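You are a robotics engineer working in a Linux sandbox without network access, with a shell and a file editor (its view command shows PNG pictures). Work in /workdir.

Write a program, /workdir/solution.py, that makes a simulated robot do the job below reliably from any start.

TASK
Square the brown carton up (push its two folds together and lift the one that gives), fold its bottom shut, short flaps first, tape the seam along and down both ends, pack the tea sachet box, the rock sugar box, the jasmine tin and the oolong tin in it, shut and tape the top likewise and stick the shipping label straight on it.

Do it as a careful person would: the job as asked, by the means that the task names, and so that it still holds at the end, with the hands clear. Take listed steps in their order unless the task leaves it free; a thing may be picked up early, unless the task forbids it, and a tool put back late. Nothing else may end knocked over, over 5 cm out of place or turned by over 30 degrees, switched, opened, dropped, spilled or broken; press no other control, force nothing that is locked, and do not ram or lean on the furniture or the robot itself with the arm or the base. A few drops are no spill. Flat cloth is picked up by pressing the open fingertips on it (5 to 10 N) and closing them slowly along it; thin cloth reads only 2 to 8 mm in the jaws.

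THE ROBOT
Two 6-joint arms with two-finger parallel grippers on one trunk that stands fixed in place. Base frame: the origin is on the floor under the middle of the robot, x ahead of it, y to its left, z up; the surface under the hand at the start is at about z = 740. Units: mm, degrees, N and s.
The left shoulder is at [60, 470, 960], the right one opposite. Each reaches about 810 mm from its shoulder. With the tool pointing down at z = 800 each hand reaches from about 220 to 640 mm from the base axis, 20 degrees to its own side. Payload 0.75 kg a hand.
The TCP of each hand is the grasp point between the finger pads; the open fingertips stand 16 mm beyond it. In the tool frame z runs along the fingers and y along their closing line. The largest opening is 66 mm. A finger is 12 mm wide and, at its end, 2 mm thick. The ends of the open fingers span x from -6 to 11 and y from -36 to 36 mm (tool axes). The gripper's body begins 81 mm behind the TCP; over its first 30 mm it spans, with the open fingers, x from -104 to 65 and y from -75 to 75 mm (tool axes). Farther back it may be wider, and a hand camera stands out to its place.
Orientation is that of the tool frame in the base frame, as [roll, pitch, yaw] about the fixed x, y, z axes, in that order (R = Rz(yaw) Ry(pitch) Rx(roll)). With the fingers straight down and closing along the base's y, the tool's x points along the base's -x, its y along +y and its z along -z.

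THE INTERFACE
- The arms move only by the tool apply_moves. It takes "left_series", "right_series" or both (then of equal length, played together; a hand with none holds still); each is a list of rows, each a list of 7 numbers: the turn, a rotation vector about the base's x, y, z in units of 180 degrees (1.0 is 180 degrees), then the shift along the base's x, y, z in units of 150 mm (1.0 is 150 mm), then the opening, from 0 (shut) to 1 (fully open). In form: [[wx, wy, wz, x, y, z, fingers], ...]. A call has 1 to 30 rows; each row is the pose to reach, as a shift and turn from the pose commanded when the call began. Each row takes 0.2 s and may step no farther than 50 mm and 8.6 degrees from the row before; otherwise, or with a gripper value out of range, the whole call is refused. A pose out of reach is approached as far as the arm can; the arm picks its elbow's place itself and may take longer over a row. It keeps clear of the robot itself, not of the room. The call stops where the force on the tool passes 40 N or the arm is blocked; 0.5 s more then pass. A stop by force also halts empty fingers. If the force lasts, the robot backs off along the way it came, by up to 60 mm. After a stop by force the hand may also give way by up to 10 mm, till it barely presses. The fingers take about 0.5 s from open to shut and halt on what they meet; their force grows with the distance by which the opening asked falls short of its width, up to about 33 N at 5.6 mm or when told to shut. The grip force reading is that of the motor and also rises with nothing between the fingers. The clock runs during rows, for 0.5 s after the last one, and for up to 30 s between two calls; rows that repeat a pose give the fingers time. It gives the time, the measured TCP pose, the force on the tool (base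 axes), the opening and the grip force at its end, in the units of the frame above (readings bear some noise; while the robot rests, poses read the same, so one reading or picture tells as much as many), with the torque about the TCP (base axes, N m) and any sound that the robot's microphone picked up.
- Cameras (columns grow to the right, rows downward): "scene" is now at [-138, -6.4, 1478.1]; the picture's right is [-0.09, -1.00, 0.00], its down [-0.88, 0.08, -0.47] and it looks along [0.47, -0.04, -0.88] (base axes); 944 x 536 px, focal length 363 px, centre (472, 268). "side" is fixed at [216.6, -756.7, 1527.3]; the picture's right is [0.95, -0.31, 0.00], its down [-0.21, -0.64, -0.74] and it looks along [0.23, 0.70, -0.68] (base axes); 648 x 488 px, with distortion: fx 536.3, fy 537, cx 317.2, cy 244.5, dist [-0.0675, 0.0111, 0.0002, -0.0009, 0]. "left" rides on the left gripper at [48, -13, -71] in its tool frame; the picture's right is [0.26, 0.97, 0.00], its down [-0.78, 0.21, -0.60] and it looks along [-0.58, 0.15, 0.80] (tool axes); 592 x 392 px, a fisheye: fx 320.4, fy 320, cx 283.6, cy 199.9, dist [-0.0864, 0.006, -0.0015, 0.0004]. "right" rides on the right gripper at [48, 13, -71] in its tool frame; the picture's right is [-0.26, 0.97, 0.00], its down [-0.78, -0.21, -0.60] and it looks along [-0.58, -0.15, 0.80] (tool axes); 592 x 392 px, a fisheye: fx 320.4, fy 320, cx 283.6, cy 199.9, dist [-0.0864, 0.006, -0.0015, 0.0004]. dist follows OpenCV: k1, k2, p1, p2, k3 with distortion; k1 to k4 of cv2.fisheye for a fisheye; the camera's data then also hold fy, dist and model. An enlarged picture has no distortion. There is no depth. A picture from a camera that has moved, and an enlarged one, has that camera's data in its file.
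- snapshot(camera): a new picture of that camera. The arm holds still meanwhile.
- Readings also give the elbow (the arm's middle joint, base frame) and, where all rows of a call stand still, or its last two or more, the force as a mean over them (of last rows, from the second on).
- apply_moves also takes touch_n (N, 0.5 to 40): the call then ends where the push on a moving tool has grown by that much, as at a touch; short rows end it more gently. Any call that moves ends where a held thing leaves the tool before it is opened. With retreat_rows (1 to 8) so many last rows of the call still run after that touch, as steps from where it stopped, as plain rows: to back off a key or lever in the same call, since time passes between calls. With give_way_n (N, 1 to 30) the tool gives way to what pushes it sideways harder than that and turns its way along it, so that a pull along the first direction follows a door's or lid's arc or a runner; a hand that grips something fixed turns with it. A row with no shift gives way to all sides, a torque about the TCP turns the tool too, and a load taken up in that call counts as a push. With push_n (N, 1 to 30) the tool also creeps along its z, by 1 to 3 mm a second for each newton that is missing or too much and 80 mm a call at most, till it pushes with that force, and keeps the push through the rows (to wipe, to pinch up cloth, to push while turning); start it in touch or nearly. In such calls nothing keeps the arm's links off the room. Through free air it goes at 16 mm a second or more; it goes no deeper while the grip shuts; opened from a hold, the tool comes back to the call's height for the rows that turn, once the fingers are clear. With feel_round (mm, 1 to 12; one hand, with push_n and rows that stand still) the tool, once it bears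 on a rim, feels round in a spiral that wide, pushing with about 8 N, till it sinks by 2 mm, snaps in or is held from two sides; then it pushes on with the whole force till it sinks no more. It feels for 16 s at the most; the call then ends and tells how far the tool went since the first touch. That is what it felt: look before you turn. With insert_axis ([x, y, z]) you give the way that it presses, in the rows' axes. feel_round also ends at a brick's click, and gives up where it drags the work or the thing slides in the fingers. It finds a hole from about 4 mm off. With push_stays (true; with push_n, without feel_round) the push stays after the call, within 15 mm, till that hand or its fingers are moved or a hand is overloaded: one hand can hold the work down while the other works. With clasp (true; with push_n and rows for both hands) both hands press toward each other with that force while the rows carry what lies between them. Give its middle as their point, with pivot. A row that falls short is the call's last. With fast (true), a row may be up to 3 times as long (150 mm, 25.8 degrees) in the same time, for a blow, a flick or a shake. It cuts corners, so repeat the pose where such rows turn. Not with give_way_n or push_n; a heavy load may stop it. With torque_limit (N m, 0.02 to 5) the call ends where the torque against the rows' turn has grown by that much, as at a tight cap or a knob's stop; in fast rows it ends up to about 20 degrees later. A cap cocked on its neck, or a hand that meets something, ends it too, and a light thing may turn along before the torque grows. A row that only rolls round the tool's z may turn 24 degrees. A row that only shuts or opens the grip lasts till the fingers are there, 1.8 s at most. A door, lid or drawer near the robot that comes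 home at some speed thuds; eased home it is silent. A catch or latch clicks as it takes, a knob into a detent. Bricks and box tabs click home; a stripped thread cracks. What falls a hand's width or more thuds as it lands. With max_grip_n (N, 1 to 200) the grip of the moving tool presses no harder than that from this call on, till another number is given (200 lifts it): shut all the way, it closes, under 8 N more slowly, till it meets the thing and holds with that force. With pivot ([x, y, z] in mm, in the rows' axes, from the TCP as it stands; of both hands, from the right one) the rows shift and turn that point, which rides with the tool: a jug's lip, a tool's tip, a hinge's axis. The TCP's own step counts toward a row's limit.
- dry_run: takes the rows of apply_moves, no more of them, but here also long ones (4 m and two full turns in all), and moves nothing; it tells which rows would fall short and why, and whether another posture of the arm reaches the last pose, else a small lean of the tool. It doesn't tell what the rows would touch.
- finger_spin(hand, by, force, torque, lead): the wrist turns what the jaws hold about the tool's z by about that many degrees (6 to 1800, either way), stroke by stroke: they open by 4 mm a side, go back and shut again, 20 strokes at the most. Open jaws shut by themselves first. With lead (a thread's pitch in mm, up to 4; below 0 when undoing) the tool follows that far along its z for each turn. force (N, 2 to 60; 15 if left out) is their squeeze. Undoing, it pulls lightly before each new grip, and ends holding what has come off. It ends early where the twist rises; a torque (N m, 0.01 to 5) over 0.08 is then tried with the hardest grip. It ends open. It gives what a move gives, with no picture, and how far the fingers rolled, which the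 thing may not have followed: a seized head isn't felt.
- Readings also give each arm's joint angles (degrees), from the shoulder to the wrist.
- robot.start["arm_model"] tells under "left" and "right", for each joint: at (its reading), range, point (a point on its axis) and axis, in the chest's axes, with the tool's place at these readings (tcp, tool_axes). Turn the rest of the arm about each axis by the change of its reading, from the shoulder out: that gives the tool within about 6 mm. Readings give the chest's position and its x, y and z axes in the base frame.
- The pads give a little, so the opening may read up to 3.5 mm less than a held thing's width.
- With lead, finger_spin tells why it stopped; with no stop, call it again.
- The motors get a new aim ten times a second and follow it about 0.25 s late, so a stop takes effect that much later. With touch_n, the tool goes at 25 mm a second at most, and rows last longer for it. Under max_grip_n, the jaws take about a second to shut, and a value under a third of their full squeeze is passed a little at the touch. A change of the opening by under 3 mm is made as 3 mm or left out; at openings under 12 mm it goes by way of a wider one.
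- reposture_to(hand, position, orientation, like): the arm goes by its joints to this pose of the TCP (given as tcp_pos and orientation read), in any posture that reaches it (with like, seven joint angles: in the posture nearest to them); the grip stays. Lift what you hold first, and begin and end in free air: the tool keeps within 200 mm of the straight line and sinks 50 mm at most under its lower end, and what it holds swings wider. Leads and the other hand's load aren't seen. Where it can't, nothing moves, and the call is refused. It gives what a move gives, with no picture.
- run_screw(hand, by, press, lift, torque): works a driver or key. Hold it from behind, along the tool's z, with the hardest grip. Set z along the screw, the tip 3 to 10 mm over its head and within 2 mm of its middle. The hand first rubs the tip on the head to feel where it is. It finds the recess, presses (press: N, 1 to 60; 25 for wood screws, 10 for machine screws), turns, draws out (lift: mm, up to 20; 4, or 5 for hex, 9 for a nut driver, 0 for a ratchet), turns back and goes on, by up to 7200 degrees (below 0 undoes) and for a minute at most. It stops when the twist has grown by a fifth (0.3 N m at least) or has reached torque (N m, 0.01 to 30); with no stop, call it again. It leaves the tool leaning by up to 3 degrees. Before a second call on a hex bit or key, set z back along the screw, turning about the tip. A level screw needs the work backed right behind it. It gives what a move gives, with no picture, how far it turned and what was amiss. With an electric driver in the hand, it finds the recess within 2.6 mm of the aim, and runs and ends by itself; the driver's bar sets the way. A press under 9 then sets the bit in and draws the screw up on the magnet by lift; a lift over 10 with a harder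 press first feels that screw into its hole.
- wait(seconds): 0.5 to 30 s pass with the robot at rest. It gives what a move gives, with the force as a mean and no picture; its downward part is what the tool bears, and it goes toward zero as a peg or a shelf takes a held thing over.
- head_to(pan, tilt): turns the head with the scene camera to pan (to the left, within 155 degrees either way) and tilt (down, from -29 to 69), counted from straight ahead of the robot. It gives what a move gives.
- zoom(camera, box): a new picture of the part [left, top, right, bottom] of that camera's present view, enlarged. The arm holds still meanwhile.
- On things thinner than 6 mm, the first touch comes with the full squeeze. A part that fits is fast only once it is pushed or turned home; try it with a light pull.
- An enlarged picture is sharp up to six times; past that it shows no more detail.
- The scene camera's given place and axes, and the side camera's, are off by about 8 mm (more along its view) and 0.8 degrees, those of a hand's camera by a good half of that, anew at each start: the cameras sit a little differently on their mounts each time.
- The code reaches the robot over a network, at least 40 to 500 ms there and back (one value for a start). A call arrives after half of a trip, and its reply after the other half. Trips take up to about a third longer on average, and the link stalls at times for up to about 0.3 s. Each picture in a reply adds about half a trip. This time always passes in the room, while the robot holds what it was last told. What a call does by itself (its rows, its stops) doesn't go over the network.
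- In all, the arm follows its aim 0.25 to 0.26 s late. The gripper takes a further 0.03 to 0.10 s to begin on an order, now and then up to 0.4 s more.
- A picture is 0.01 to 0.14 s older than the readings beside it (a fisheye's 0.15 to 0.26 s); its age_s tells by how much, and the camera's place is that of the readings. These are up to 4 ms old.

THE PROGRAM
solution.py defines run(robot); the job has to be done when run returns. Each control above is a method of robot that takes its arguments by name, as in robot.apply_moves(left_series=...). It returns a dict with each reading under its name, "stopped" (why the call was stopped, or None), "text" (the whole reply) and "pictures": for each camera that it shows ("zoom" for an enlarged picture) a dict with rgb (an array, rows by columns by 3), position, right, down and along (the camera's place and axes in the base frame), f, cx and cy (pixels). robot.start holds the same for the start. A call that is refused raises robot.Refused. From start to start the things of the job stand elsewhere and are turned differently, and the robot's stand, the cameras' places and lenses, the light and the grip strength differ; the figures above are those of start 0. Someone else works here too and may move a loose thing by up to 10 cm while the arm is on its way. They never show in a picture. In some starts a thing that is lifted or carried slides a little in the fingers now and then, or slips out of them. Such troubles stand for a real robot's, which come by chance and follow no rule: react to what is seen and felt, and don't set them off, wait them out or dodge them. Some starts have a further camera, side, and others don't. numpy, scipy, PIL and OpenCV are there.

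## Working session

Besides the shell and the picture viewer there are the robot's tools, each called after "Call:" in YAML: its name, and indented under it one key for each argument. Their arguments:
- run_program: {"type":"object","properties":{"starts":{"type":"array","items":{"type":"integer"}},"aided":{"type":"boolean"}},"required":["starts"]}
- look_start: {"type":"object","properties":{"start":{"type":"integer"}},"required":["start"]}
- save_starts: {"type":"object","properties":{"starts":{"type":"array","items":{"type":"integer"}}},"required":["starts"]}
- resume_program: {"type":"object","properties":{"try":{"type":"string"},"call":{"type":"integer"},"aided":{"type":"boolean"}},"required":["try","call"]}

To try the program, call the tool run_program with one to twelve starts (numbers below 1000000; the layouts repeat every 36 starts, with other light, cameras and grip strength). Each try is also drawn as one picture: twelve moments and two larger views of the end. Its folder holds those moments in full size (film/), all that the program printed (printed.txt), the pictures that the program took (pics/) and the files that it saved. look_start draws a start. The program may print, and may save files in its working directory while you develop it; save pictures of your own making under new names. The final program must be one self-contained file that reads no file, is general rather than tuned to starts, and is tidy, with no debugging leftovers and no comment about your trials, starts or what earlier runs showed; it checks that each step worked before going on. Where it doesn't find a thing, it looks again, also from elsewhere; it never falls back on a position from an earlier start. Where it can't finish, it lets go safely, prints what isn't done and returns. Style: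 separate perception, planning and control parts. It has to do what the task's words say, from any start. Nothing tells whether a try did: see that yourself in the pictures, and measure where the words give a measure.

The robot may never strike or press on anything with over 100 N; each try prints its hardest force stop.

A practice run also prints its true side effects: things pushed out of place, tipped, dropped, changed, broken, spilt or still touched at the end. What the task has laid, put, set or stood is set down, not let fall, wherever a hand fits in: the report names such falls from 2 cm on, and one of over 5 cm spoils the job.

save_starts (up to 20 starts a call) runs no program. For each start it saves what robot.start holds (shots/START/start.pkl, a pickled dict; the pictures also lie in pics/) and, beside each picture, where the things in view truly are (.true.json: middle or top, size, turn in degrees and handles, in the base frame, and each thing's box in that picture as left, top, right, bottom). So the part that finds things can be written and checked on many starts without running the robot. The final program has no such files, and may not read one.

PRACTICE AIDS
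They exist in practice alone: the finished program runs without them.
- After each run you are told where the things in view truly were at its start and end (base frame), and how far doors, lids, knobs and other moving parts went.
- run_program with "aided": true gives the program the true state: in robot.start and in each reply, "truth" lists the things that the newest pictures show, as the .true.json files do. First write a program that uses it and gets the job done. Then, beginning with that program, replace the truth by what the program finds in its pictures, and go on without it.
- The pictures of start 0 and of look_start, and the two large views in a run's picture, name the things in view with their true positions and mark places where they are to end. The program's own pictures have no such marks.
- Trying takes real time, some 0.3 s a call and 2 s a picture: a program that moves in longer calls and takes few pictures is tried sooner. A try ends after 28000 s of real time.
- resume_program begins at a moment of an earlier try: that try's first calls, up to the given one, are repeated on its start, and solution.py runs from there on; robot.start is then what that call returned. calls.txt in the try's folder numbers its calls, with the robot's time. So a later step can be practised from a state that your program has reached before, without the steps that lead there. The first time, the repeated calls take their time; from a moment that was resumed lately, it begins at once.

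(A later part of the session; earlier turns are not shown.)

```bash
cd /workdir && cat src/g_ways.py src/h_crew.py
```

```text
# ======================================================================================
# Planning: the hands' goals for each handling
# ======================================================================================

def reaching(point, R, opening, force=NO_FORCE, part=TIP):
    """The goal that brings a part of the tool to the point."""
    return Goal(point - R @ part, R, opening, force, part)


def leaning(out, lean):
    """The axes of a hand that points down, with its camera toward out, and that leans that way."""
    return frame(-Z * cos(lean) - out * sin(lean), out)


def raised(goal, by):
    return goal._replace(p=goal.p + Z * by)


def backed(goal, by):
    return goal._replace(p=goal.p - goal.R[:, 2] * by)


def holding(thing, held, opening=0):
    """The goal at which a thing that is held like this, in the tool's axes, has the given pose."""
    R = thing.R @ held.R.T
    return Goal(thing.p - R @ held.p, R, opening)


def in_tool(goal, thing):
    return Pose(goal.p, goal.R).inverse().place(thing)


def for_both(goal_of):
    """Turns a function that gives one hand's goal into one that gives the pair of goals."""
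    return lambda *values, **named: {hand: goal_of(hand, *values, **named) for hand in HANDS}


def shifts(start, end, count=8, pivot=0):
    """The carton at the stations of a move to the end's place and heading; it turns about a point pivot to its left."""
    first, last = (vec(carton.x, carton.y, 0) + toward(carton.yaw + 90) * pivot for carton in (start, end))
    stations = []
    for share in np.linspace(0, 1, count + 1):
        yaw = start.yaw + wrap(end.yaw - start.yaw) * share
        x, y, _ = first + (last - first) * share - toward(yaw + 90) * pivot
        stations.append(start._replace(x=x, y=y, yaw=yaw))
    return stations


def stands_at(carton, place, within):
    return max(np.hypot(carton.x - place.x, carton.y - place.y), 3 * abs(wrap(carton.yaw - place.yaw))) < within


def places(carton, xs, ys, yaws):
    """The carton at all these places and headings, the nearest to the first ones first."""
    found = sorted(itertools.product(xs, ys, yaws), key=lambda v: np.linalg.norm((vec(*v) - (xs[0], ys[0], yaws[0])) * (1, 1, 3)))
    return [carton._replace(x=x, y=y, yaw=yaw) for x, y, yaw in found]


# ---- The goods

def height_of(good):
    return np.ptp(good.corners()[:, 2])


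def grasps(good, leans):
    """How one of the goods lies in the tool when it is taken from above, for each lean."""
    if good.round and abs(good.R[2, 2]) > 0.9:
        lines = [toward(angle) for angle in (0, 90, 45, 135, 22, 112, 67, 157)]
    else:
        lines = [axis for axis, half in zip(good.R.T, good.half) if abs(axis[2]) < 0.1 and half < 30]
    tip = good.p + Z * (height_of(good) / 2 - 20)
    return [in_tool(reaching(tip, leaning(np.cross(line, Z) * sign, lean), 0), good)
            for lean in leans for line in lines for sign in (1, -1)]


def width_in(held):
    return 2 * held.half[0] if held.round and abs(held.R[1, 2]) < 0.5 else 2 * np.abs(held.R[1]) @ held.half


def picking(hand, good, held):
    grasp = holding(good, held, FULL_OPENING)
    return Way(hand, [raised(grasp, 62), grasp])


def carrying(hand, good, held, target):
    start, end = holding(good, held, FULL_OPENING), holding(target, held, FULL_OPENING)
    return Way(hand, [raised(start, 62), start, raised(start, 62), raised(end, 62), end])


def is_stowed(good, slack=0):
    """Whether one of the goods is out of the way of the work on the carton, and handy for the left hand."""
    x, y, z = good.corners().T
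    return (z.max() < TABLE + 60 and z.min() < TABLE + 4 and x.min() > 215 - slack and y.min() > 195 - slack
            and not ((x < 415 - slack) & (y < 350 - slack)).any()
            and 200 - slack < np.linalg.norm(flat(good.p - shoulder(LEFT))) < 555 + slack)


def settings(world, name, xs, ys):
    """One of the goods lying flat at these places, the nearest first."""
    good = world[name]
    attitude = good.R if height_of(good) < 60 else np.eye(3)
    for x, y in sorted(itertools.product(xs, ys), key=lambda spot: np.linalg.norm(spot - good.p[:2])):
        for turn in sorted(range(-150, 181, 30), key=abs):
            yield resting(GOODS[name], attitude, x, y, turn, world.floor(vec(x, y, TABLE)))


def has_room(world, name, target):
    corners, others = target.corners(), world.blocks(name)
    return (min(map(world.inland, corners[::2])) > 22 and stacked(others).distance(corners).min() > 30
            and target.distance(np.vstack([part.corners() for part in others])).min() > 30
            and len({world.floor(corner) for corner in corners[::2]}) == 1)


def removals(world, name):
    """The hands, grasps and places with which one of the goods can be stowed, or else handed over to the left."""
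    good, blocks = world[name], world.blocks(name)
    helds = grasps(good, (6, -6, 16, -16, 26, -26, 36, -36) if height_of(good) < 60 else (45, -45))
    slots = filter(is_stowed, settings(world, name, range(260, 620, 20), range(220, 620, 20)))
    handy = settings(world, name, range(300, 440, 25), range(-20, 90, 25))
    for hand, targets in ((LEFT, slots), (RIGHT, handy)):
        usable = list(itertools.islice((held for held in helds if rate(picking(hand, good, held), blocks)[0] > 0.5), 6))
        if usable:
            for target in itertools.islice((target for target in targets if has_room(world, name, target)), 150):
                yield from ((hand, held, target) for held in usable if holding(target, held).R[2, 2] < -0.6)


# Where each of the goods is set in (along, across), the side of the hand's camera, the hand's lean,
# and how far along it is then shoved, as the hand only fits into the middle of the carton.
Berth = namedtuple('Berth', 'along across side lean shoved')
BERTHS = {TEA: Berth(-26, 0, -1, 6, -48), SUGAR: Berth(26, 0, -1, 6, 53),
          JASMINE: Berth(-5, -31, -1, -6, 0), OOLONG: Berth(5, 31, 1, -6, 0)}


def setting_in(box, held, berth):
    R = leaning(box.across * berth.side, berth.lean)
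    good = Pose(np.zeros(3), R).place(held)
    goal = Goal(at_height(box.at(berth.along, berth.across), FLOOR + height_of(good) / 2 + 2) - good.p, R, 0)
    return [goal._replace(p=box.at(28, 25, 120)), raised(goal, 115), raised(goal, 50), goal]


def shoving(box, end):
    """Closed fingers go down behind one of the goods, lean as they push it toward an end, and come out."""
    way = np.sign(end)
    stations = (-20, 60, 0), (-20, 22, 0), (0, 20, 15), (abs(end), 20, 22), (abs(end) - 12, 24, 16), (0, 62, 0), (0, 112, 0)
    return [reaching(at_height(box.at(along * way), FLOOR + up),
                     frame(box.along * way * tan(lean) + box.across * tan(8) - Z, -box.across), 6)
            for along, up, lean in stations]


# ---- The lying carton

@for_both
def dragging(hand, tube, spread, up=0, force=0):
    """Open fingertips on the flat carton, on a line through its middle that is turned by spread."""
    out = toward(tube.yaw + 90 + spread) * OUTWARD[hand]
    return reaching(tube.at(-75, 2 * BOARD + up) + out * 100, leaning(out, 20), 56, -Z * force, HEEL)


def rim_of(tube):
    """Small balls round the flat carton."""
    sides = [(x, z) for x in np.linspace(-185, 185, 9) for z in np.linspace(-125, 125, 7) if abs(x) > 180 or abs(z) > 120]
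    return vec(*[(*tube.pose().at(x, 0, z), 4) for x, z in sides])


def carried(goal, balls):
    """Balls in the axes of the tool at this goal."""
    return np.column_stack([(balls[:, :3] - goal.p) @ goal.R, balls[:, 3]])


def drag(tube, place, count, skew):
    """The first stations of the flat carton's way to the place, and the hands' spread for them."""
    stations = shifts(tube, place, 12, -75)[:count]
    return stations, skew - wrap(stations[0].yaw + stations[-1].yaw, 720) / 2


def drag_ways(stations, spread):
    left, right = each_hand(dragging(stations[0], spread, 60), *[dragging(tube, spread) for tube in stations])
    return [left, right, Way(RIGHT, right.goals[2:], carried(right.goals[1], rim_of(stations[0])))]


def at_fold(hand, tube, point, force=NO_FORCE, lean=18, part=TOE):
    return reaching(point, leaning(tube.left * OUTWARD[hand], lean), 6.6, force, part)


def left_lean(opened):
    """The left hand leans away as the wall beside it rises."""
    return np.interp(opened, (32, 45, 58, 70), (18, 22, 34, 42))


@for_both
def beside_folds(hand, tube, gap, up):
    lean = left_lean(tube.opened) if hand == LEFT else 18
    return at_fold(hand, tube, tube.folds()[hand] + tube.left * OUTWARD[hand] * gap + Z * up, lean=lean)


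def on_arc(tube, hinge, angle, force=NO_FORCE, up=0):
    """The right hand at the fold that rises round the hinge."""
    return at_fold(RIGHT, tube, hinge + 150 * (Z * sin(angle) - tube.left * cos(angle)) + Z * up, force)


def raising_fold(tube, foot, hinge, angle):
    """The left hand backs its fold at the foot while the right one pushes the other fold up."""
    push, lean = np.interp(angle, (16, 24, 32, 45, 80), (26, 20, 13, 10, 6)), left_lean(angle)
    way = unit(tube.left * (220 + 150 * cos(angle)) - Z * 150 * sin(angle))
    heel = foot + tube.left * 12 * cos(lean) - Z * 1.7
    return {LEFT: at_fold(LEFT, tube, heel, -tube.left * push * (way @ tube.left) - Z, lean, HEEL),
            RIGHT: on_arc(tube, hinge, angle, way * push)}


def squaring_ways(tube):
    """All that the arms have to reach, once the carton lies here, till it stands."""
    hinge, opened = tube.at(-110, 10), tube._replace(opened=86)
    left, right = each_hand(beside_folds(tube, 14, 60), beside_folds(tube, 0, 4))
    return [left, right._replace(goals=right.goals + [on_arc(tube, hinge, angle) for angle in (45, 90, 120, 147)]),
            Way(RIGHT, right.goals[1:], carried(right.goals[1], rim_of(tube))),
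            *standing_ways(opened, Box(290, 0, 90))]


@for_both
def pinching_ends(hand, pose, opening, back=0, up=0):
    """The fingers round a bottom short flap of the carton that has this pose."""
    R = pose.R @ frame(Z * cos(44) - Y * sin(44), -Y)
    return Goal(pose.at(110 * OUTWARD[hand], 20, -103 - back) + Z * up, R, opening)


def standing_up(tube, box):
    """The carton's poses from lying to standing on its top flaps."""
    start, end = tube.pose(), Pose(vec(box.x, box.y, TABLE + 125), frame(-Z, box.along))
    turn = turn_of(end.R @ start.R.T)
    return [start, *[Pose(at_height(start.p + (end.p - start.p) * f, TABLE + 12 + 78 * cos(90 * f) + 125 * sin(90 * f)),
                          turned_by(turn * f) @ start.R) for f in np.linspace(0, 1, 11)], end]


def standing_ways(tube, box):
    poses = standing_up(tube, box)
    return each_hand(pinching_ends(poses[0], 50, 68, 110), pinching_ends(poses[0], 50, 68, 8),
                     *[pinching_ends(pose, 0) for pose in poses], pinching_ends(poses[-1], 40, up=48))


# ---- The standing carton

def pinching_flap(flap, way, box, opening, back=0):
    """The fingers round an upright flap."""
    crease, side = box.creases()[flap]
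    return Goal(crease + 52 * rot(side, box.flaps[flap]) @ Z + Z * back, frame(-Z, side * way), opening)


def steadying(box, opening, back=0):
    """The right hand round the corner of the splayed near flap."""
    crease, point = box.on_long_flap(RIGHT, 0, 0, along=-85), box.on_long_flap(RIGHT, box.near, 54, along=-85)
    return backed(Goal(point, frame(unit(crease - point) * cos(35) + box.along * sin(35), box.along), opening), back)


@for_both
def at_short_flap(hand, box, inward, up, lean=8):
    """Closed fingertips inward of a short flap's crease and above it; the hands lean away from each other."""
    out = box.along * OUTWARD[hand]
    z = box.across * tan(25) - out * tan(lean) - Z
    return reaching(box.at(0, 28, up - 6) + out * (111 - inward), frame(z, np.cross(box.along, z)), 6)


# The stations of the fingers that fold the short flaps: from outside, and as deep as the goods or the walls allow.
SHORT_START = (-45, 120), (-35, 55)
SHORT_FOLD = (0, 55), (25, 50), (42, 30), (42, 5), (40, -16)
SHORT_OVERBEND = (32, -25, 6), (22, -36, 1), (10, -39, -4)
SHORT_LEAVE = (38, -14), (40, 40), (25, 120)


def short_flap_ways(box):
    deep = SHORT_OVERBEND if box.rim == ON_FLAPS else ()
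    return each_hand(*[at_short_flap(box, *station) for station in (*SHORT_START, *SHORT_FOLD, *deep, *SHORT_LEAVE)])


def at_long_flap(hand, box, angle, off=4, force=0, lean=38, skew=0, reach=58, along=0):
    """Closed fingertips off a long flap that is folded in by angle."""
    inward = rot(Z, skew) @ box.across * -OUTWARD[hand]
    return reaching(box.on_long_flap(hand, angle, reach, off, along), frame(inward * sin(lean) - Z * cos(lean), box.along),
                    6, -Z * force)


at_long_flaps = for_both(at_long_flap)
LEAVING_FLAP = (70, 4), (45, 8), (20, 20), (20, 60)  # angle and distance of a finger that lets a long flap spring back
RAIL = vec(17, 0, -73)


def long_flap_ways(box):
    return each_hand(at_long_flaps(box, 0, 40, reach=110), at_long_flaps(box, 0, 25), at_long_flaps(box, 45), at_long_flaps(box, 100))


def railing(box, up, force=0, back=0):
    """The rail of the right hand lies along the seam, where it holds both short flaps down."""
    lean = np.interp(up, (15, 110), (57, 76))
    R = frame(box.across * sin(lean) - Z * cos(lean), -Z)
    return backed(reaching(box.at(0, -19, up - 2), R, 6, -Z * force, RAIL), back)


def far_flap(box, angle, off=4, force=0):
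    return at_long_flap(LEFT, box, angle, off - 2, force, lean=50)


def near_flap(box, angle, off=4, force=0):
    return at_long_flap(RIGHT, box, angle, off - 2, force, lean=42, skew=28)


def shutting_ways(box):
    return [Way(LEFT, [raised(far_flap(box, box.far, 45), 80), far_flap(box, box.far, 32), far_flap(box, 0), far_flap(box, 90)]),
            Way(RIGHT, [railing(box, 120), railing(box, 15), railing(box, 3), railing(box, 50, back=35), railing(box, 80, back=110)]),
            Way(RIGHT, [raised(near_flap(box, box.near, 50), 60), near_flap(box, box.near, 35), near_flap(box, 0), near_flap(box, 90)])]


@for_both
def splaying(hand, box, out, up):
    side = box.across * OUTWARD[hand]
    return reaching(box.at(15 * OUTWARD[hand], 0, up - 2) + side * out, frame(-Z, -side), FULL_OPENING, part=TOE)


def splaying_ways(box):
    return each_hand(splaying(box, 60, 115), splaying(box, 60, 55),
                     *[splaying(box, 75 + 55 * sin(angle), 55 * cos(angle)) for angle in (35, 60, 80, 100)],
                     splaying(box, 122, 10), splaying(box, 100, 50), splaying(box, 95, 110))


def packing_ways(box):
    tin = in_tool(Goal(Z * 17, DOWN), resting(GOODS[JASMINE], np.eye(3), 0, 0, 0, -21))
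    return [Way(RIGHT, [steadying(box, 50, 76), steadying(box, 0)]),
            *[Way(LEFT, setting_in(box, tin, berth)) for berth in BERTHS.values()]]


def astride(box, up, opening=FULL_OPENING, force=0):
    """The left hand with a finger on each long flap."""
    return reaching(box.at(75, 0, up), leaning(box.along, 15), opening, -Z * force)


@for_both
def clasping(hand, box, gap=0, force=0, up=0):
    """Hands that point down and hold the shut carton between its ends."""
    out = box.along * OUTWARD[hand]
    return reaching(box.at(0, 0, up - 32) + out * (113.5 + gap), rot(box.along, -22) @ leaning(out, 12), 60, -out * force, TOE)


def sliding_ways(start, end):
    return each_hand(clasping(start, 14, up=70), *map(clasping, shifts(start, end)), clasping(end, 30, up=70))


@for_both
def flipping(hand, box, angle, gap=0, force=0, up=0):
    """Level hands, rolled by angle, that hold the carton between its ends."""
    out = box.along * OUTWARD[hand]
    return reaching(at_height(box.at(), TABLE + 90 + up) + out * (113.5 + gap), frame(-out, rot(box.along, angle) @ Z),
                    60, -out * force)


def turning_over(start, end, force):
    return [flipping(box, angle, 0, force, 15 + 75 * min(1, 2 * cos(angle)))
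            for box, angle in zip(shifts(start, end, 18), np.linspace(90, -90, 19))]


def flipping_ways(start, end):
    return each_hand(flipping(start, 90, 60, up=150), flipping(start, 90, 25), *turning_over(start, end, 0),
                     flipping(end, -90, 25), flipping(end, -90, 60, up=150))


# ---- The tape gun

GUN_GRASP = Pose(vec(-54, -17.8, -4), frame(-Z, X))  # the tool in the gun's axes
GUN_HELD = GUN_GRASP.inverse()


def at_handle(gun, lean, opening):
    return Goal(gun.at(*GUN_GRASP.p), rot(gun.R[:, 0], lean) @ gun.R @ GUN_GRASP.R, opening)


def raising(gun, held, lean, spin, drag):
    """Goals that raise the gun from lying to hanging, while its nose bears it and is dragged back."""
    ahead = gun.R[:, 0]
    start, bearing = rot(ahead, lean) @ gun.R, rot(Z, spin) @ ahead
    turn = turn_of(frame(np.cross(bearing, Z), bearing * cos(80) - Z * sin(80)) @ start.T)
    goals = []
    for share in np.linspace(0, 1, 11):
        R = turned_by(turn * share) @ start
        tilt = np.degrees(np.arccos(R[2, 2]))
        nose = gun.at(*GUN_NOSE) - ahead * drag * share + Z * (12 * sin(tilt) + 2 * max(0, tilt - 66))
        goals.append(holding(Pose(nose - R @ GUN_NOSE, R), held))
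    return goals + [raised(goals[-1], 60)]


def fetching(gun, lean, spin):
    grasp = at_handle(gun, lean, 50)
    return Way(RIGHT, [raised(backed(grasp, 50), 60), backed(grasp, 50), grasp, *raising(gun, GUN_HELD, lean, spin, 100)[1:]],
               bend=-1)


def gun_balls(held):
    return cover(placed(held, GUN_PARTS))


def rolling(box, held, along, up, angle):
    """The gun's roller in the seam's plane; angle is that of its handle over the way that it runs."""
    R = frame(-box.across, -box.along * cos(angle) - Z * sin(angle)) @ held.R.T
    return reaching(box.at(along, 0, up), R, 0, part=held.at(*GUN_ROLLER))


# The stations of the tape's run, as rolling takes them.
AT_END = 125.5
BEFORE_END = (-170, 80, 110), (-150, -50, 140), (-135, -55, 140)
UP_END = [(-AT_END, up, 140) for up in (-55, -46, -32, -18, -5)]
OVER_EDGE = (-127, 12, 130), (-119, 23, 110), (-102, 22, 90)
FIRST_HALF = [(along, 12, 90) for along in (-102, -90, -65, -40)]
SECOND_HALF = *[(along, 12, 70) for along in (-15, 15, 50, 80)], (100, 12, 65)
OFF_EDGE = (116, 19, 50), (134, 12, 35), (137, -4, 22), (135, -20, 22)
CUTS = [(AT_END, -44, angle) for angle in (34, 42, 48, 54, 60)]
AFTER_END = (150, -55, 50), (170, 60, 65), (100, 120, 70)


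def down_end(box):
    """On a low carton, the handle has to rise as the roller goes down, to clear the robot's stand."""
    return [(AT_END, up, np.interp(box.rim + up, (780, 826, 860), (36, 22, 14))) for up in (-16, -26, -37, -48)]


def beside_tape(box, up, force=0):
    """The left hand holds the carton down by its far flap."""
    return at_long_flap(LEFT, box, 90, up + 2, force, reach=22, along=-10)


def taping_ways(box, held=GUN_HELD):
    stations = *BEFORE_END, *UP_END[-1:], *OVER_EDGE, *SECOND_HALF, *OFF_EDGE, *down_end(box), CUTS[-2], *AFTER_END[:2]
    return [Way(RIGHT, [rolling(box, held, *station) for station in stations], gun_balls(held), -1),
            Way(LEFT, [astride(box, 110), astride(box, 0), astride(box, 45), beside_tape(box, 50), beside_tape(box, 0)])]


def viewing_end(box, pitch, turn, roll):
    """The right hand's camera looks at the end that is turned away from the head."""
    way = rot(Z, turn) @ box.along * cos(pitch) - Z * sin(pitch)
    return reaching(box.at(-LONG / 2, 0, -25), frame(way, rot(way, roll) @ Z), FULL_OPENING, part=vec(-45, 0, 130))


# ---- The label

LABEL_ACROSS = -36  # the label's place beside the seam
LAYING = (-21, 75), (-21, 56), (-27, 42), (-33, 28), (-38, 14), (-40, 6)  # the fingertips, along and up


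def at_label(point, ahead, roll, opening):
    return reaching(point, frame(ahead * cos(28) - Z * sin(28), np.cross(Z, ahead) * roll), opening)


def at_feeder(feeder, roll, inward, up, opening):
    """The fingertips inward of the label's free end and above it."""
    return at_label(feeder.at(inward - LABEL_HALF[0], 0, LABEL_HEIGHT + up), feeder.R[:, 0], roll, opening)


def laying(box, roll, along, up, opening=0):
    return at_label(box.at(along, LABEL_ACROSS, up), box.along, roll, opening)


def label_ways(feeder, box, roll):
    return [Way(RIGHT, [at_feeder(feeder, roll, *station, 30) for station in ((-40, 60), (-25, 3), (17, -3), (0, 60), (-20, 130))]),
            Way(RIGHT, [laying(box, roll, *station) for station in ((-21, 130), *LAYING, (-75, 12), (-130, 60))])]


def dabbing(box, along, across, up, force=0):
    return reaching(box.at(along, LABEL_ACROSS + across, up), frame(-box.along * sin(20) - Z * cos(20), box.across),
                    14, -Z * force)


# ======================================================================================
# The job: finding things and getting to them
# ======================================================================================

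SURVEY = vec((10, -25, 130, 0, 35, -15), (65, -20, 130, -15, 30, -5), (30, -5, 115, -30, 30, -100),
             (60, 5, 80, -55, 75, -110), (70, 10, 125, -80, 50, 120), (55, 22, 105, -90, 45, 125),
             (45, 0, 105, 30, 25, 125), (20, -15, 120, 85, 35, 125))
TABLE_PARTS = (vec(450, 300, 760), 230), (vec(480, -430, 760), 230), (vec(370, -40, 760), 220)
UNSEEN = {'table things': block((150, -700, 700), (800, 700, 830)), LEAFLET: block((520, -400, 700), (900, 400, 1010))}


class Crew:
    """The arms and the cameras, with what is known of the things on the table."""

    def __init__(self, robot):
        self.motion = Motion(robot)
        self.sight = Sight(self.motion)
        self.world = World(UNSEEN)
        self.loads = {}  # for each hand that is at work, the balls of what it carries

    def free_hands(self):
        return [hand for hand in HANDS if hand not in self.loads]

    def space(self, hand):
        other = self.motion[OTHER[hand]]
        return Space(hand, [TABLE_TOP, *self.world.blocks()],
                     arm_balls(other.hand, other.q, other.opening, self.loads.get(other.hand, NO_BALLS)),
                     self.loads.get(hand, NO_BALLS))

    def travel(self, hand, q):
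        arm = self.motion[hand]
        if np.abs(arm.plan_q - q).max() > 0.5:
            self.motion.follow(hand, self.space(hand).route(arm.plan_q, q, arm.goal.opening), 0.6 if hand in self.loads else 1)

    def park(self, *hands):
        for hand in hands or self.free_hands():
            self.travel(hand, PARKED)

    def begin(self, ways, *without):
        """Brings each hand to the start of its first way, in a posture from which it can follow that."""
        firsts = {way.hand: way for way in ways[::-1]}
        for hand, way in sorted(firsts.items()):
            q = rate(way, self.world.blocks(*without))[1]
            if q is None:
                raise Unreachable(f'there is no room for the {hand} arm')
            self.travel(hand, q)
            self.motion.go(hand, way.goals[0])
        return list(firsts)

    def calibrate(self):
        """Looks at the table from many sides, and learns from that how the joints and cameras truly sit."""
        calibration = self.sight.calibration
        self.motion.call('head_to', pan=0, tilt=52)
        self.park()
        calibration.add(self.sight.shot())
        for part in ((vec(680, 0, 850), 200), *TABLE_PARTS):
            calibration.add(self.sight.enlarged(*part))
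        for postures in (SURVEY, SURVEY + vec(-6, -5, 4, 10, 6, 20)):
            for hand in HANDS:
                for q in postures:
                    self.travel(hand, q)
                    calibration.add(self.sight.shot(hand))
                self.park(hand)
            if calibration.solve() < 2:
                break
        else:
            raise Trouble('the cameras could not be calibrated')
        for hand in HANDS:
            self.motion[hand].calibrate(calibration.offsets(hand))
        self.sight.balance()

    def survey(self):
        self.calibrate()
        self.world.table = find_table(self.sight.picture(self.sight.overview))
        self.world[LEAFLET] = find_leaflet(self.sight.calibration.cloud()) or UNSEEN[LEAFLET]
        unseen = self.world.pop('table things')
        missed = self.take_stock(GUN, FEEDER, CARTON, *GOODS)
        self.world['table things'] = unseen
        for name in missed:
            self.locate(name)
        del self.world['table things']

    def wide_pictures(self):
        return [self.sight.picture(self.sight.enlarged(*part)) for part in TABLE_PARTS]

    def take_stock(self, *names):
        """Looks where these things are now. Returns the names of those that weren't seen."""
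        self.park()
        pictures = self.wide_pictures()
        return [name for name in names if not self.note(name, pictures)]

    def note(self, name, pictures, loose=0.1):
        found = self.world.seek(name, pictures, loose)
        if found is not None:
            self.world[name] = found
        return found is not None

    def close_pictures(self, name, hands=()):
        corners = self.world.corners(name)
        return self.sight.pictures(corners.mean(axis=0), np.ptp(corners, axis=0).max() / 2 + 60, hands)

    def looks_for(self, name, hands):
        """Pictures of where a thing was, then of the whole table, then from the hands at other places."""
        if name in self.world:
            yield self.close_pictures(name, hands)
        self.park()
        wide = self.wide_pictures()
        yield wide
        for hand in self.free_hands():
            for q in SURVEY[::2]:
                if self.space(hand).clearance(q, FULL_OPENING) > MARGIN:
                    self.travel(hand, q)
                    yield [self.sight.picture(self.sight.shot(hand)), *wide]
            self.park(hand)

    def locate(self, name, hands=(), loose=0.1):
        if not any(self.note(name, pictures, loose) for pictures in self.looks_for(name, hands)):
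            raise Trouble(f'the {name} is not to be found')
        return self.world[name]

    def inspect(self, *guesses, loose=5):
        """Takes the free hands away and looks at the carton, which may be in the state of any of the guesses."""
        self.world[CARTON] = guesses[0] if guesses else self.world[CARTON]
        self.park()
        if len(guesses) > 1:
            pictures = self.close_pictures(CARTON)
            found = [World({**self.world, CARTON: guess}, self.world.table).seek(CARTON, pictures, loose)
                     for guess in guesses]
            self.world[CARTON] = max(filter(None, found), default=guesses[0],
                                     key=lambda carton: merit(agreement(carton.blocks(), pictures)))
        return self.locate(CARTON, loose=loose)

    def approach(self, name, options, ways_for, *without):
        """Brings the hands to the start of the best option's ways, and makes sure that the thing is still there."""
        for _ in range(3):
            option = choose(options(), ways_for, self.world.blocks(name, *without))
            hands = self.begin(ways_for(option), name, *without)
            before = self.world.corners(name)
            self.locate(name, hands)
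            if np.abs(self.world.corners(name) - before).max() < 20 and all(
                    np.linalg.norm(self.motion[way.hand].goal.p - way.goals[0].p) < 40 for way in ways_for(option)[:len(hands)]):
                return option
        raise Trouble(f'the {name} does not stay in its place')

    def back_off(self, hand):
        """Opens a hand a little and takes it away from what it touches, by the freest of a few short ways."""
        arm = self.motion[hand]
        arm.stay()
        self.motion.grip(hand, min(arm.opening + 14, FULL_OPENING), max_grip_n=200)
        space = self.space(hand)
        ends = [arm.goal._replace(p=arm.goal.p + unit(way) * reach)
                for reach in (90, 45) for way in (-arm.R[:, 2], Z - arm.R[:, 2], Z)]
        ends = [(goal, arm.plan(self.motion.cut({hand: [goal]}, 28, 5)[hand])[-1][1])
                for goal in ends if self.motion.reaches({hand: [goal]})]
        if ends:
            self.motion.go(hand, max(ends, key=lambda end: min(space.clearance(end[1], arm.opening), MARGIN))[0], step=12)
```

```bash
cd /workdir && sed -n 285,293p src/i_job.py; cat src/f_room.py src/d_shapes.py src/b_control.py
```

```text
            self.inspect(start._replace(x=box.x, y=box.y, yaw=box.yaw))
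            raise Trouble('the carton was not turned over')

    # ---- The flaps

    def fold_short_flaps(self, rest):
        self.approach(CARTON, lambda: [None], lambda _: short_flap_ways(self.world[CARTON]), *self.packed)
        motion, box = self.motion, self.world[CARTON]
        motion.together(*[at_short_flap(box, *station) for station in SHORT_START])


# ======================================================================================
# Planning: free ways through the room
# ======================================================================================

# Balls (x, y, z, radius) that cover a finger, reckoned from its pad, and the rest of the left hand.
FINGER_BALLS = vec((0, 2, 11, 6), (0, 4, 1, 8), (-1, 6, -12, 11), (-2, 10, -30, 16), (-3, 15, -54, 21))
HAND_BALLS = vec(*[(-5, y, -91, 25) for y in (-58, -29, 0, 29, 58)], (-90, 0, -117, 34), (-50, 0, -115, 26),
                 (49, -13, -80, 20), (32, 0, -110, 20), (-6, 0, -135, 36), (-3, 0, -168, 36))
NO_BALLS = np.zeros((0, 4))
JOINT_LEVERS = np.radians([500, 550, 450, 150, 220, 130])
PARKED = vec(0, -25, 112, 0, 90, 0)
MARGIN = 25


def arm_balls(hand, q, opening, load=NO_BALLS):
    """Balls that cover the forearm, the hand and what it holds."""
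    points, _, p, R = arm_chain(hand, q)
    finger = FINGER_BALLS + vec(0, opening / 2, 0, 0)
    own = np.vstack([finger, finger * vec(1, -1, 1, 1), HAND_BALLS * vec(1, OUTWARD[hand], 1, 1), load])
    own[:, :3] = p + own[:, :3] @ R.T
    return np.vstack([own, np.column_stack([np.linspace(points[2], points[3], 7), np.full(7, 40)])])


def cover(blocks):
    """Balls that cover these blocks."""
    balls = []
    for part in blocks:
        cell = np.clip(part.half.min(), 14, 24)
        counts = np.ceil(part.half / cell).astype(int)
        radius = 0.8 * np.linalg.norm(part.half / counts)
        balls += [(*(part.p + part.R @ (((2 * vec(*index) + 1) / counts - 1) * part.half)), radius)
                  for index in np.ndindex(*counts)]
    return vec(*balls)


class Space:
    """Where one arm can be: clear of these blocks and of the other arm's balls."""

    def __init__(self, hand, blocks, other=NO_BALLS, load=NO_BALLS):
        self.hand, self.blocks, self.other, self.load = hand, stacked(blocks), other, load

    def clearance(self, q, opening):
        balls = arm_balls(self.hand, q, opening, self.load)
        apart = np.linalg.norm(balls[:, None, :3] - self.other[:, :3], axis=2) - balls[:, 3:] - self.other[:, 3]
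        return min((self.blocks.distance(balls[:, :3]) - balls[:, 3]).min(), apart.min(initial=np.inf))

    def route(self, start, end, opening):
        """Postures that lead from start to end; near these two, the way may be as narrow as it is there."""
        ends = [(q, self.clearance(q, opening) - 2) for q in (start, end)]

        def free(q):
            needed = min(MARGIN, *[gap + 0.1 * np.abs(q - at) @ JOINT_LEVERS for at, gap in ends])
            return self.clearance(q, opening) >= needed

        def advance(a, b):
            """How far the straight way from a to b is free."""
            for q in np.linspace(a, b, int(np.abs(b - a) @ JOINT_LEVERS / 22) + 2)[1:]:
                if not free(q):
                    break
                a = q
            return a

        def joined(a, b):
            return np.allclose(advance(a, b), b)

        chance = np.random.default_rng(0)
        trees, aim = ([[start]], [[end]]), start
        for turn in range(400):
            reached = []
            for tree in trees:
                branch = min(tree, key=lambda path: np.abs(path[-1] - aim) @ JOINT_LEVERS)
                tip = advance(branch[-1], aim)
                reached.append(branch + [tip])
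                if abs(tip[4]) > STRAIGHT_WRIST:
                    tree.append(reached[-1])
            if all(np.allclose(path[-1], aim) for path in reached):
                return shortened(reached[0][:-1] + reached[1][::-1], joined)
            aim = chance.dirichlet((1, 1, 0.6)) @ vec(start, end, PARKED)
            aim = np.clip(aim + chance.normal(size=6) * vec(8, 10, 10, 14, 14, 20) * (1 + turn / 60),
                          JOINT_LOW + 8, np.minimum(JOINT_HIGH - 8, vec(180, 180, 145, 180, 180, 180)))
            aim[4] = np.copysign(max(abs(aim[4]), STRAIGHT_WRIST + 4), aim[4])
        raise Unreachable(f'no free way for the {self.hand} arm')


def shortened(path, joined):
    short, index = [path[0]], 0
    while index < len(path) - 1:
        index = next(k for k in range(len(path) - 1, index, -1) if k == index + 1 or joined(path[index], path[k]))
        short.append(path[index])
    return short


def tracks(hand, goals):
    """The runs of postures in which the arm can follow these goals, each with the room that its joints keep."""
    first = goals[0]._replace(opening=goals[0].opening or 0)
    fine = [first] + cut({hand: first}, {hand: goals[1:]}, 20, 5)[hand]
    for q in postures(hand, first.p, first.R):
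        run = []
        for goal in fine:
            q = next_posture(hand, goal.p, goal.R, q)
            if q is None:
                break
            run.append(q)
        else:
            run = np.array(run)
            room = min((run - JOINT_LOW).min(), (JOINT_HIGH - run).min(), np.abs(run[:, 4]).min() / 2,
                       (run[:, 2].min() - 24) / 2, 150 - run[:, 2].max())
            yield list(zip(run, fine)), room


# Goals that one hand is to follow, the balls of its load, and the side to which its wrist must bend (0 for either).
Way = namedtuple('Way', 'hand goals load bend', defaults=(NO_BALLS, 0))


def each_hand(*pairs):
    return [Way(hand, [pair[hand] for pair in pairs]) for hand in HANDS]


def rate(way, blocks):
    """How well the arm can follow the way, from 0 (not at all) to 1, and the posture in which to begin."""
    space, best = Space(way.hand, blocks, load=way.load), (0, None)
    for run, room in tracks(way.hand, way.goals):
        if run[0][0][4] * way.bend >= 0 and room > 0:
            gap = min(space.clearance(q, goal.opening) for q, goal in run[::-2])
            score = min(room / 8, (gap + 4) / 16, 1)
            if score > best[0]:
                best = score, run[0][0]
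    return best


def rate_all(ways, blocks, to_beat=0):
    """How well the worst of the ways can be followed."""
    worst = 1
    for way in ways:
        worst = min(worst, rate(way, blocks)[0])
        if worst <= to_beat:
            break
    return worst


def choose(options, ways_for, blocks, enough=0.99):
    """The first of the options whose ways are good enough, else the best one."""
    best, chosen = 0, None
    for option in options:
        score = rate_all(ways_for(option), blocks, best)
        if score > best:
            best, chosen = score, option
        if best >= enough:
            break
    if not best:
        raise Unreachable('there is no room for the arms')
    return chosen


# ======================================================================================
# Perception: the shapes of the things
# ======================================================================================

CARTON, GUN, FEEDER, LEAFLET, LABEL = 'carton', 'tape gun', 'label feeder', 'leaflet', 'label'
Kind = namedtuple('Kind', 'half paint round')
TEA, SUGAR, JASMINE, OOLONG = 'tea sachet box', 'rock sugar box', 'jasmine tin', 'oolong tin'
GOODS = {TEA: Kind(vec(55, 27.5, 21), 'purple', False), SUGAR: Kind(vec(47.5, 25, 18), 'yellow', False),
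         JASMINE: Kind(vec(27.5, 27.5, 21), 'green', True), OOLONG: Kind(vec(27.5, 27.5, 21), 'red', True)}

# The tape gun lies on its side, with x toward its nose and z up.
GUN_HEIGHT = 29.0
GUN_ROLLER, GUN_NOSE = vec(141.5, -50.5, 0), vec(141.5, -50.5, -GUN_HEIGHT)
GUN_PARTS = [block((-14, -42.5, -24), (91, 62.5, 24), 'orange', round=True),
             block((-150.5, -27.5, -14.5), (-24, -8.5, 14.5), 'red'),
             block((129.5, -62.5, -26), (153.5, -38.5, 26), round=True)]

# The feeder's x is the way that its label points, away from the end that stands out.
LABEL_HALF, LABEL_HEIGHT = vec(57, 38, 0.3), 75.0
FEEDER_PARTS = [block((-24, -59, 0), (84, 59, 73), 'dark'),
                Block(Z * LABEL_HEIGHT, np.eye(3), LABEL_HALF, 'white')]

LONG, SHORT, WALL, FLAP, BOARD = 223.5, 153.5, 101.0, 75.0, 3.5
ON_FLAPS, UPRIGHT = TABLE + 177, TABLE + 104  # the height of the long flaps' creases
FLOOR = TABLE + 8
FLAT = 1.0  # how far the flat carton is opened

TABLE_TOP = block((100, -900, 600), (1100, 900, TABLE + 2 * BOARD))
STAND = [block((-400, -700, TABLE + 25), (PLATFORM_EDGE, 700, PLATFORM_TOP)),
         *[block(shoulder(hand) - vec(85, 85, 130), shoulder(hand) + vec(85, 85, 50), round=True) for hand in HANDS]]


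def placed(pose, parts):
    return [pose.place(part) for part in parts]


def lying(x, y, yaw, z=TABLE):
    return Pose(vec(x, y, z), rot(Z, yaw))


def attitudes(kind):
    """The ways in which one of the goods can lie, the upright one first."""
    return [np.eye(3), rot(X, 90)] + ([] if kind.round else [rot(Y, 90)])


def resting(kind, attitude, x, y, yaw, floor=TABLE):
    return Block(vec(x, y, floor + np.abs(attitude[2]) @ kind.half), rot(Z, yaw) @ attitude, *kind)


def panel(start, end, middle, half):
    """A board from start to end that reaches to both sides along middle."""
    return Block((start + end) / 2, frame(np.cross(end - start, middle), end - start),
                 vec(np.linalg.norm(end - start) / 2, half, BOARD / 2), 'card')


class Tube(namedtuple('Tube', 'x y yaw opened')):
    """The carton lying on a long wall with its flaps out. Flat, it reaches out to the right of that wall."""

    @property
    def left(self):
        return toward(self.yaw + 90)

    def at(self, left, up=0):
        return vec(self.x, self.y, TABLE + up) + self.left * left

    def folds(self):
        return {LEFT: self.at(110), RIGHT: self.at(-110 - 150 * cos(self.opened), 150 * sin(self.opened))}

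    def pose(self):
        """Its middle, with x to the left, y up and z from the bottom flaps to the top ones."""
        return Pose(self.at(-75 * cos(self.opened), BOARD + 75 * sin(self.opened)), frame(toward(self.yaw), self.left))

    def blocks(self):
        lean = -self.left * cos(self.opened) + Z * sin(self.opened)
        corners = [self.at(110, BOARD), self.at(-110, BOARD)]
        corners += [corners[1] + 150 * lean, corners[0] + 150 * lean]
        parts = []
        for a, b in zip(corners, corners[1:] + corners[:1]):
            inset, out = 2 * unit(b - a), np.cross(toward(self.yaw), unit(b - a)) * BOARD / 2
            parts.append(panel(a + inset + out, b - inset + out, toward(self.yaw), WALL / 2 + FLAP))
        return parts


def is_flat(thing):
    return isinstance(thing, Tube) and thing.opened == FLAT


class Box(namedtuple('Box', 'x y yaw left right far near skew rim', defaults=(0, 0, 0, 0, 0, ON_FLAPS))):
    """The standing carton: its middle, its seam's heading, how far each upper flap is folded in,
    how far its corners are out of square, and its height."""

    @property
    def along(self):
        return toward(self.yaw)

    @property
    def across(self):
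        return toward(self.yaw - 90 + self.skew)

    @property
    def flaps(self):
        return vec(*self[3:7])

    def at(self, along=0, across=0, up=0):
        """A point reckoned from the middle of the shut top: toward the left end, toward the far side, and up."""
        return vec(self.x, self.y, self.rim + 2 + up) + self.along * along + self.across * across

    def local(self, point):
        return np.array([self.along, self.across, Z]) @ (point - self.at())

    def on_long_flap(self, hand, angle, reach, off=0, along=0):
        """A point off the outer face of the long flap on a hand's side (the far one is the left hand's)."""
        out = SHORT / 2 - reach * sin(angle) + off * cos(angle)
        return self.at(along, OUTWARD[hand] * out, reach * cos(angle) + off * sin(angle) - 2)

    def folded(self, left, right, far, near):
        return self._replace(left=left, right=right, far=far, near=near)

    def creases(self):
        """For each flap, the middle of its crease and the axis that it folds in about."""
        return [(self.at(LONG / 2, 0, -6), self.across), (self.at(-LONG / 2, 0, -6), -self.across),
                (self.at(0, SHORT / 2, -2), -self.along), (self.at(0, -SHORT / 2, -2), self.along)]

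    def blocks(self):
        """The four walls, then their flaps."""
        walls, flaps = [], []
        for (crease, side), width, angle in zip(self.creases(), (SHORT, SHORT, LONG, LONG), self.flaps):
            walls.append(panel(at_height(crease, TABLE), crease, side, (width + BOARD) / 2))
            flaps.append(panel(crease, crease + FLAP * rot(side, angle) @ Z, side, (width - BOARD) / 2 - 1))
        return walls + flaps


# ======================================================================================
# Control
# ======================================================================================

FRICTION_LAG = np.array([0.18, 0.22, 0.13, 0.18, 0.25, 0.23])  # degrees that an unloaded joint trails by
STIFFNESS = np.array([2.7, 2.6, 3.0, 1.27, 1.3, 0.6])         # N m per degree
JOINT_ROWS = np.array([0.3, 0.3, 0.25, 0.12, 0.17, 0.15])      # rows that a free move takes for each degree
STRAIGHT_WRIST = 14                                            # with less bend, a pose hardly fixes the posture
NO_FORCE = np.zeros(3)

# A tool pose, the opening in mm, and a force for the tool to exert at a point given in its own axes.
Goal = namedtuple('Goal', 'p R opening force point', defaults=(None, NO_FORCE, TIP))


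class Unreachable(Trouble):
    """An arm has no posture or no free way for a goal."""


class Stopped(Trouble):
    """The robot ended a move early."""


def joint_lead(hand, q, play, force, point):
    """How far the joints' aim must lead q to make up for friction and sag and to exert the force."""
    points, axes, p, R = arm_chain(hand, q)
    out = np.cross(axes[1], Z)
    upper, fore = (points[2] - points[1]) @ out / 300, (points[3] - points[2]) @ out / 300
    droop = axes @ np.cross(R[:, 2], -Z)
    sag = vec(0, upper + 0.7 * fore + 0.15 * droop[1], 0.45 * fore + 0.1 * droop[2], 0.45 * droop[3],
              0.25 * droop[4], 0)
    torque = np.sum(axes * np.cross(p + R @ point - points, force), axis=1) / 1000
    flex = torque / STIFFNESS
    return (FRICTION_LAG + 0.72 * np.abs(sag - 0.3 * flex)) * play - 1.05 * sag + flex


def between(a, b, share):
    R = turned_by(turn_of(b.R @ a.R.T) * share) @ a.R
    mix = [u + (v - u) * share for u, v in ((a.p, b.p), (a.opening, b.opening), (a.force, b.force))]
    return Goal(mix[0], R, mix[1], mix[2], b.point)


def cut(last, ways, step, turn):
    """Cuts the hands' ways, which are played together and follow on from their last goals, into short steps."""
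    fine = {hand: [] for hand in ways}
    for goals in zip(*ways.values()):
        goals = {hand: goal if goal.opening is not None else goal._replace(opening=last[hand].opening)
                 for hand, goal in zip(ways, goals)}
        count = max(max(np.linalg.norm(goal.p - last[hand].p) / step,
                        np.linalg.norm(turn_of(goal.R @ last[hand].R.T)) / turn,
                        np.linalg.norm(goal.force - last[hand].force) / 5, 1) for hand, goal in goals.items())
        count = int(np.ceil(count - 1e-6))
        for hand, goal in goals.items():
            fine[hand] += [between(last[hand], goal, (k + 1) / count) for k in range(count)]
        last = goals
    return fine


class Arm:
    """What is wanted of one arm, what it was told, and what it reads."""

    def __init__(self, hand, reply):
        self.hand = hand
        self.offsets = np.zeros(6)
        self.read(reply)
        self.goal = Goal(self.p, self.R, self.opening)
        self.trim = np.zeros(3), np.eye(3)
        self.plan_q, self.play = self.q, np.zeros(6)
        self.sent = self.aim(self.goal, self.q, self.play)

    def read(self, reply):
        self.told = (vec(*reply[self.hand + '_tcp_pos']),
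                     Rotation.from_euler('xyz', reply[self.hand + '_orientation'], degrees=True).as_matrix())
        rough = np.delete(reply[self.hand + '_joint angles'], 2)
        exact = next_posture(self.hand, *self.told, rough, jump=3)
        self.q = (rough if exact is None else exact) + self.offsets
        self.p, self.R = arm_chain(self.hand, self.q)[2:]
        self.force = vec(*reply[self.hand + '_contact_force'])
        self.opening = float(reply[self.hand + '_gripper_width'])

    def calibrate(self, offsets):
        """From now on, poses are those that the arm truly has if its joints are that far beyond their readings."""
        change, self.offsets = offsets - self.offsets, offsets.copy()
        self.q, self.plan_q = self.q + change, self.plan_q + change
        self.p, self.R = arm_chain(self.hand, self.q)[2:]
        p, R = arm_chain(self.hand, self.plan_q)[2:]
        self.goal = self.goal._replace(p=p, R=R)

    def at(self, point):
        return self.p + self.R @ point

    def goal_at(self, q):
        return Goal(*arm_chain(self.hand, q)[2:], self.goal.opening)

    def miss(self, point=TIP):
        """From where a point of the tool is to where it is wanted."""
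        return self.goal.p + self.goal.R @ point - self.at(point)

    def aim(self, goal, q, play):
        p, R = arm_chain(self.hand, q - self.offsets + joint_lead(self.hand, q, play, goal.force, goal.point))[2:]
        return p + self.trim[0], R @ self.trim[1]

    def plan(self, goals):
        """For each goal of a finely cut way: the goal, its posture, the joints' play and the pose to ask for."""
        q, play, rows = self.plan_q, self.play, []
        for goal in goals:
            new = next_posture(self.hand, goal.p, goal.R, q)
            if new is None:
                raise Unreachable(f'the {self.hand} arm cannot reach {np.round(goal.p)}')
            q, play = new, np.clip(play + (new - q) / 0.1, -1, 1)
            rows.append((goal, q, play, self.aim(goal, q, play)))
        return rows

    def learn(self):
        """In free air, what the tool misses its goal by is added to all further aims."""
        self.trim = self.trim[0] + self.goal.p - self.p, self.trim[1] @ self.R.T @ self.goal.R
        self.plan_q = self.q

    def steer(self, by):
        self.trim = self.trim[0] + by, self.trim[1]

    def stay(self):
        """Takes the place where the tool stands for its goal."""
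        self.goal = self.goal._replace(p=self.p, R=self.R, force=NO_FORCE)
        self.plan_q = self.q


class Motion:
    """Moves the arms along straight ways, making up for their soft joints."""

    def __init__(self, robot):
        self.robot = robot
        self.arms = {hand: Arm(hand, robot.start) for hand in HANDS}
        self.sounds = []

    def __getitem__(self, hand):
        return self.arms[hand]

    def call(self, name, **arguments):
        try:
            reply = getattr(self.robot, name)(**arguments)
        except self.robot.Refused as refusal:
            raise Unreachable(f'the robot refused a call: {refusal}') from refusal
        for line in reply['text'].splitlines():
            if line.startswith('heard:'):
                self.sounds += line[len('heard:'):].replace(',', ' ').split()
        if 'left_tcp_pos' in reply:
            for arm in self.arms.values():
                arm.read(reply)
        return reply

    def rest(self, seconds):
        self.call('wait', seconds=seconds)

    def cut(self, ways, step, turn):
        """The ways in short steps, shorter still where the wrist's joints turn fast."""
        ahead = list(zip(*cut({hand: self[hand].goal for hand in ways}, ways, step, turn).values()))
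        done, now = [[self[hand].goal for hand in ways]], [self[hand].plan_q for hand in ways]
        while ahead:
            then = [next_posture(hand, goal.p, goal.R, q, jump=16) for hand, goal, q in zip(ways, ahead[0], now)]
            stuck = [k for k, q in enumerate(then) if q is None]
            if not stuck:
                done.append(ahead.pop(0))
                now = then
                continue
            a, b = done[-1][stuck[0]], ahead[0][stuck[0]]
            if np.linalg.norm(b.p - a.p) / 4 + np.linalg.norm(turn_of(b.R @ a.R.T)) < 0.3:
                raise Unreachable(f'the {list(ways)[stuck[0]]} arm cannot reach {np.round(b.p)}')
            ahead.insert(0, [between(u, v, 0.5) for u, v in zip(done[-1], ahead[0])])
        return dict(zip(ways, zip(*done[1:])))

    def reaches(self, ways):
        try:
            for hand, goals in self.cut(ways, 28, 5.5).items():
                self[hand].plan(goals)
        except Unreachable:
            return False
        return True

    def move(self, ways, step=28, turn=5.5, free=True, **options):
        """Plays the hands' lists of goals; free says that they end in free air, where a miss can be learned from."""
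        plans = {hand: self[hand].plan(goals) for hand, goals in self.cut(ways, step, turn).items()}
        count = len(next(iter(plans.values())))
        for first in range(0, count, 24):
            part = {hand: rows[first:first + 24] for hand, rows in plans.items()}
            reply = self.call('apply_moves', **self.series(part), **options)
            for hand, rows in part.items():
                arm = self[hand]
                arm.goal, arm.plan_q, arm.play, arm.sent = rows[-1]
            if reply['stopped']:
                if 'now the measured one' in reply['stopped']:
                    for arm in self.arms.values():
                        arm.stay()
                        arm.sent = arm.told
                raise Stopped(reply['stopped'])
        if free:
            for hand in ways:
                self[hand].learn()

    def series(self, part):
        """The rows for apply_moves; an overlong step is halved for all hands."""
        rows = {}
        for hand, plan in part.items():
            p0, R0 = self[hand].sent
            rows[hand] = np.array([[0] * 6 + [self[hand].goal.opening]]
                                  + [[*turn_of(R @ R0.T), *(p - p0), goal.opening] for goal, _, _, (p, R) in plan])
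        steps = np.max([np.maximum(np.linalg.norm(np.diff(r[:, :3], axis=0), axis=1) / 8.3,
                                   np.linalg.norm(np.diff(r[:, 3:6], axis=0), axis=1) / 48) for r in rows.values()], 0)
        times = np.concatenate([k + np.arange(1, int(s) + 2) / (int(s) + 1) for k, s in enumerate(steps)])
        scale = [180] * 3 + [150] * 3 + [FULL_OPENING]
        series = {}
        for hand, r in rows.items():
            r = np.column_stack([np.interp(times, np.arange(len(r)), column) for column in r.T]) / scale
            r[:, 6] = np.clip(r[:, 6], 0, 1)
            series[hand + '_series'] = r.tolist()
        return series

    def follow(self, hand, path, pace=1.0):
        """Moves a hand through these postures, joint by joint."""
        arm, goals = self[hand], []
        for start, end in zip(path, path[1:]):
            count = int(np.abs(end - start) @ JOINT_ROWS / pace) + 1
            steps = list(np.linspace(start, end, count + 1)[1:])
            if start[4] * end[4] < 0:
                goals += [arm.goal_at(q) for q in steps if q[4] * np.sign(start[4]) > STRAIGHT_WRIST]
                if goals:
                    self.move({hand: goals}, 48, 8, free=False)
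                goals, steps = [], [q for q in steps[:-1] if q[4] * np.sign(end[4]) > STRAIGHT_WRIST] + [end]
                self.reposture(hand, steps[0])
            goals += [arm.goal_at(q) for q in steps]
        self.move({hand: goals}, 48, 8)

    def reposture(self, hand, q):
        """Brings an arm into a posture by its joints, as is needed to pass the straight wrist."""
        arm = self[hand]
        arm.trim, arm.play = (np.zeros(3), np.eye(3)), np.zeros(6)
        p, R = arm.aim(arm.goal_at(q), q, arm.play)
        self.call('reposture_to', hand=hand, position=p.tolist(), like=np.insert(q - arm.offsets, 2, 0).tolist(),
                  orientation=Rotation.from_matrix(R).as_euler('xyz', degrees=True).tolist())
        arm.goal, arm.plan_q, arm.sent = arm.goal_at(q), q, (p, R)

    def go(self, hand, *goals, **options):
        self.move({hand: list(goals)}, **options)

    def together(self, *pairs, **options):
        """Moves both hands through pairs of goals."""
        self.move({hand: [pair[hand] for pair in pairs] for hand in HANDS}, **options)

    def shifted(self, hand, by, **changes):
        goal = self[hand].goal
        return goal._replace(p=goal.p + by, **changes)

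    def shift(self, hand, by, **options):
        self.go(hand, self.shifted(hand, by), **options)

    def settle(self, *hands, within=1.2):
        """Brings hands in free air closer to their goals."""
        for _ in range(2):
            off = [hand for hand in hands if np.linalg.norm(self[hand].miss()) > within]
            if off:
                self.move({hand: [self[hand].goal] for hand in off})

    def grip(self, hand, opening, **options):
        self.go(hand, *[self[hand].goal._replace(opening=opening)] * 2, free=False, **options)

    def feel(self, hand, direction, reach, lag=2.5, step=3.0, point=TIP):
        """Goes on in short steps till the tool is held back by lag. Says whether it was."""
        start = self[hand].miss(point) @ direction
        for _ in range(int(np.ceil(reach / step))):
            self.shift(hand, direction * step, free=False)
            if self[hand].miss(point) @ direction - max(min(start, 1.0), -1.0) > lag:
                return True
        return False
```

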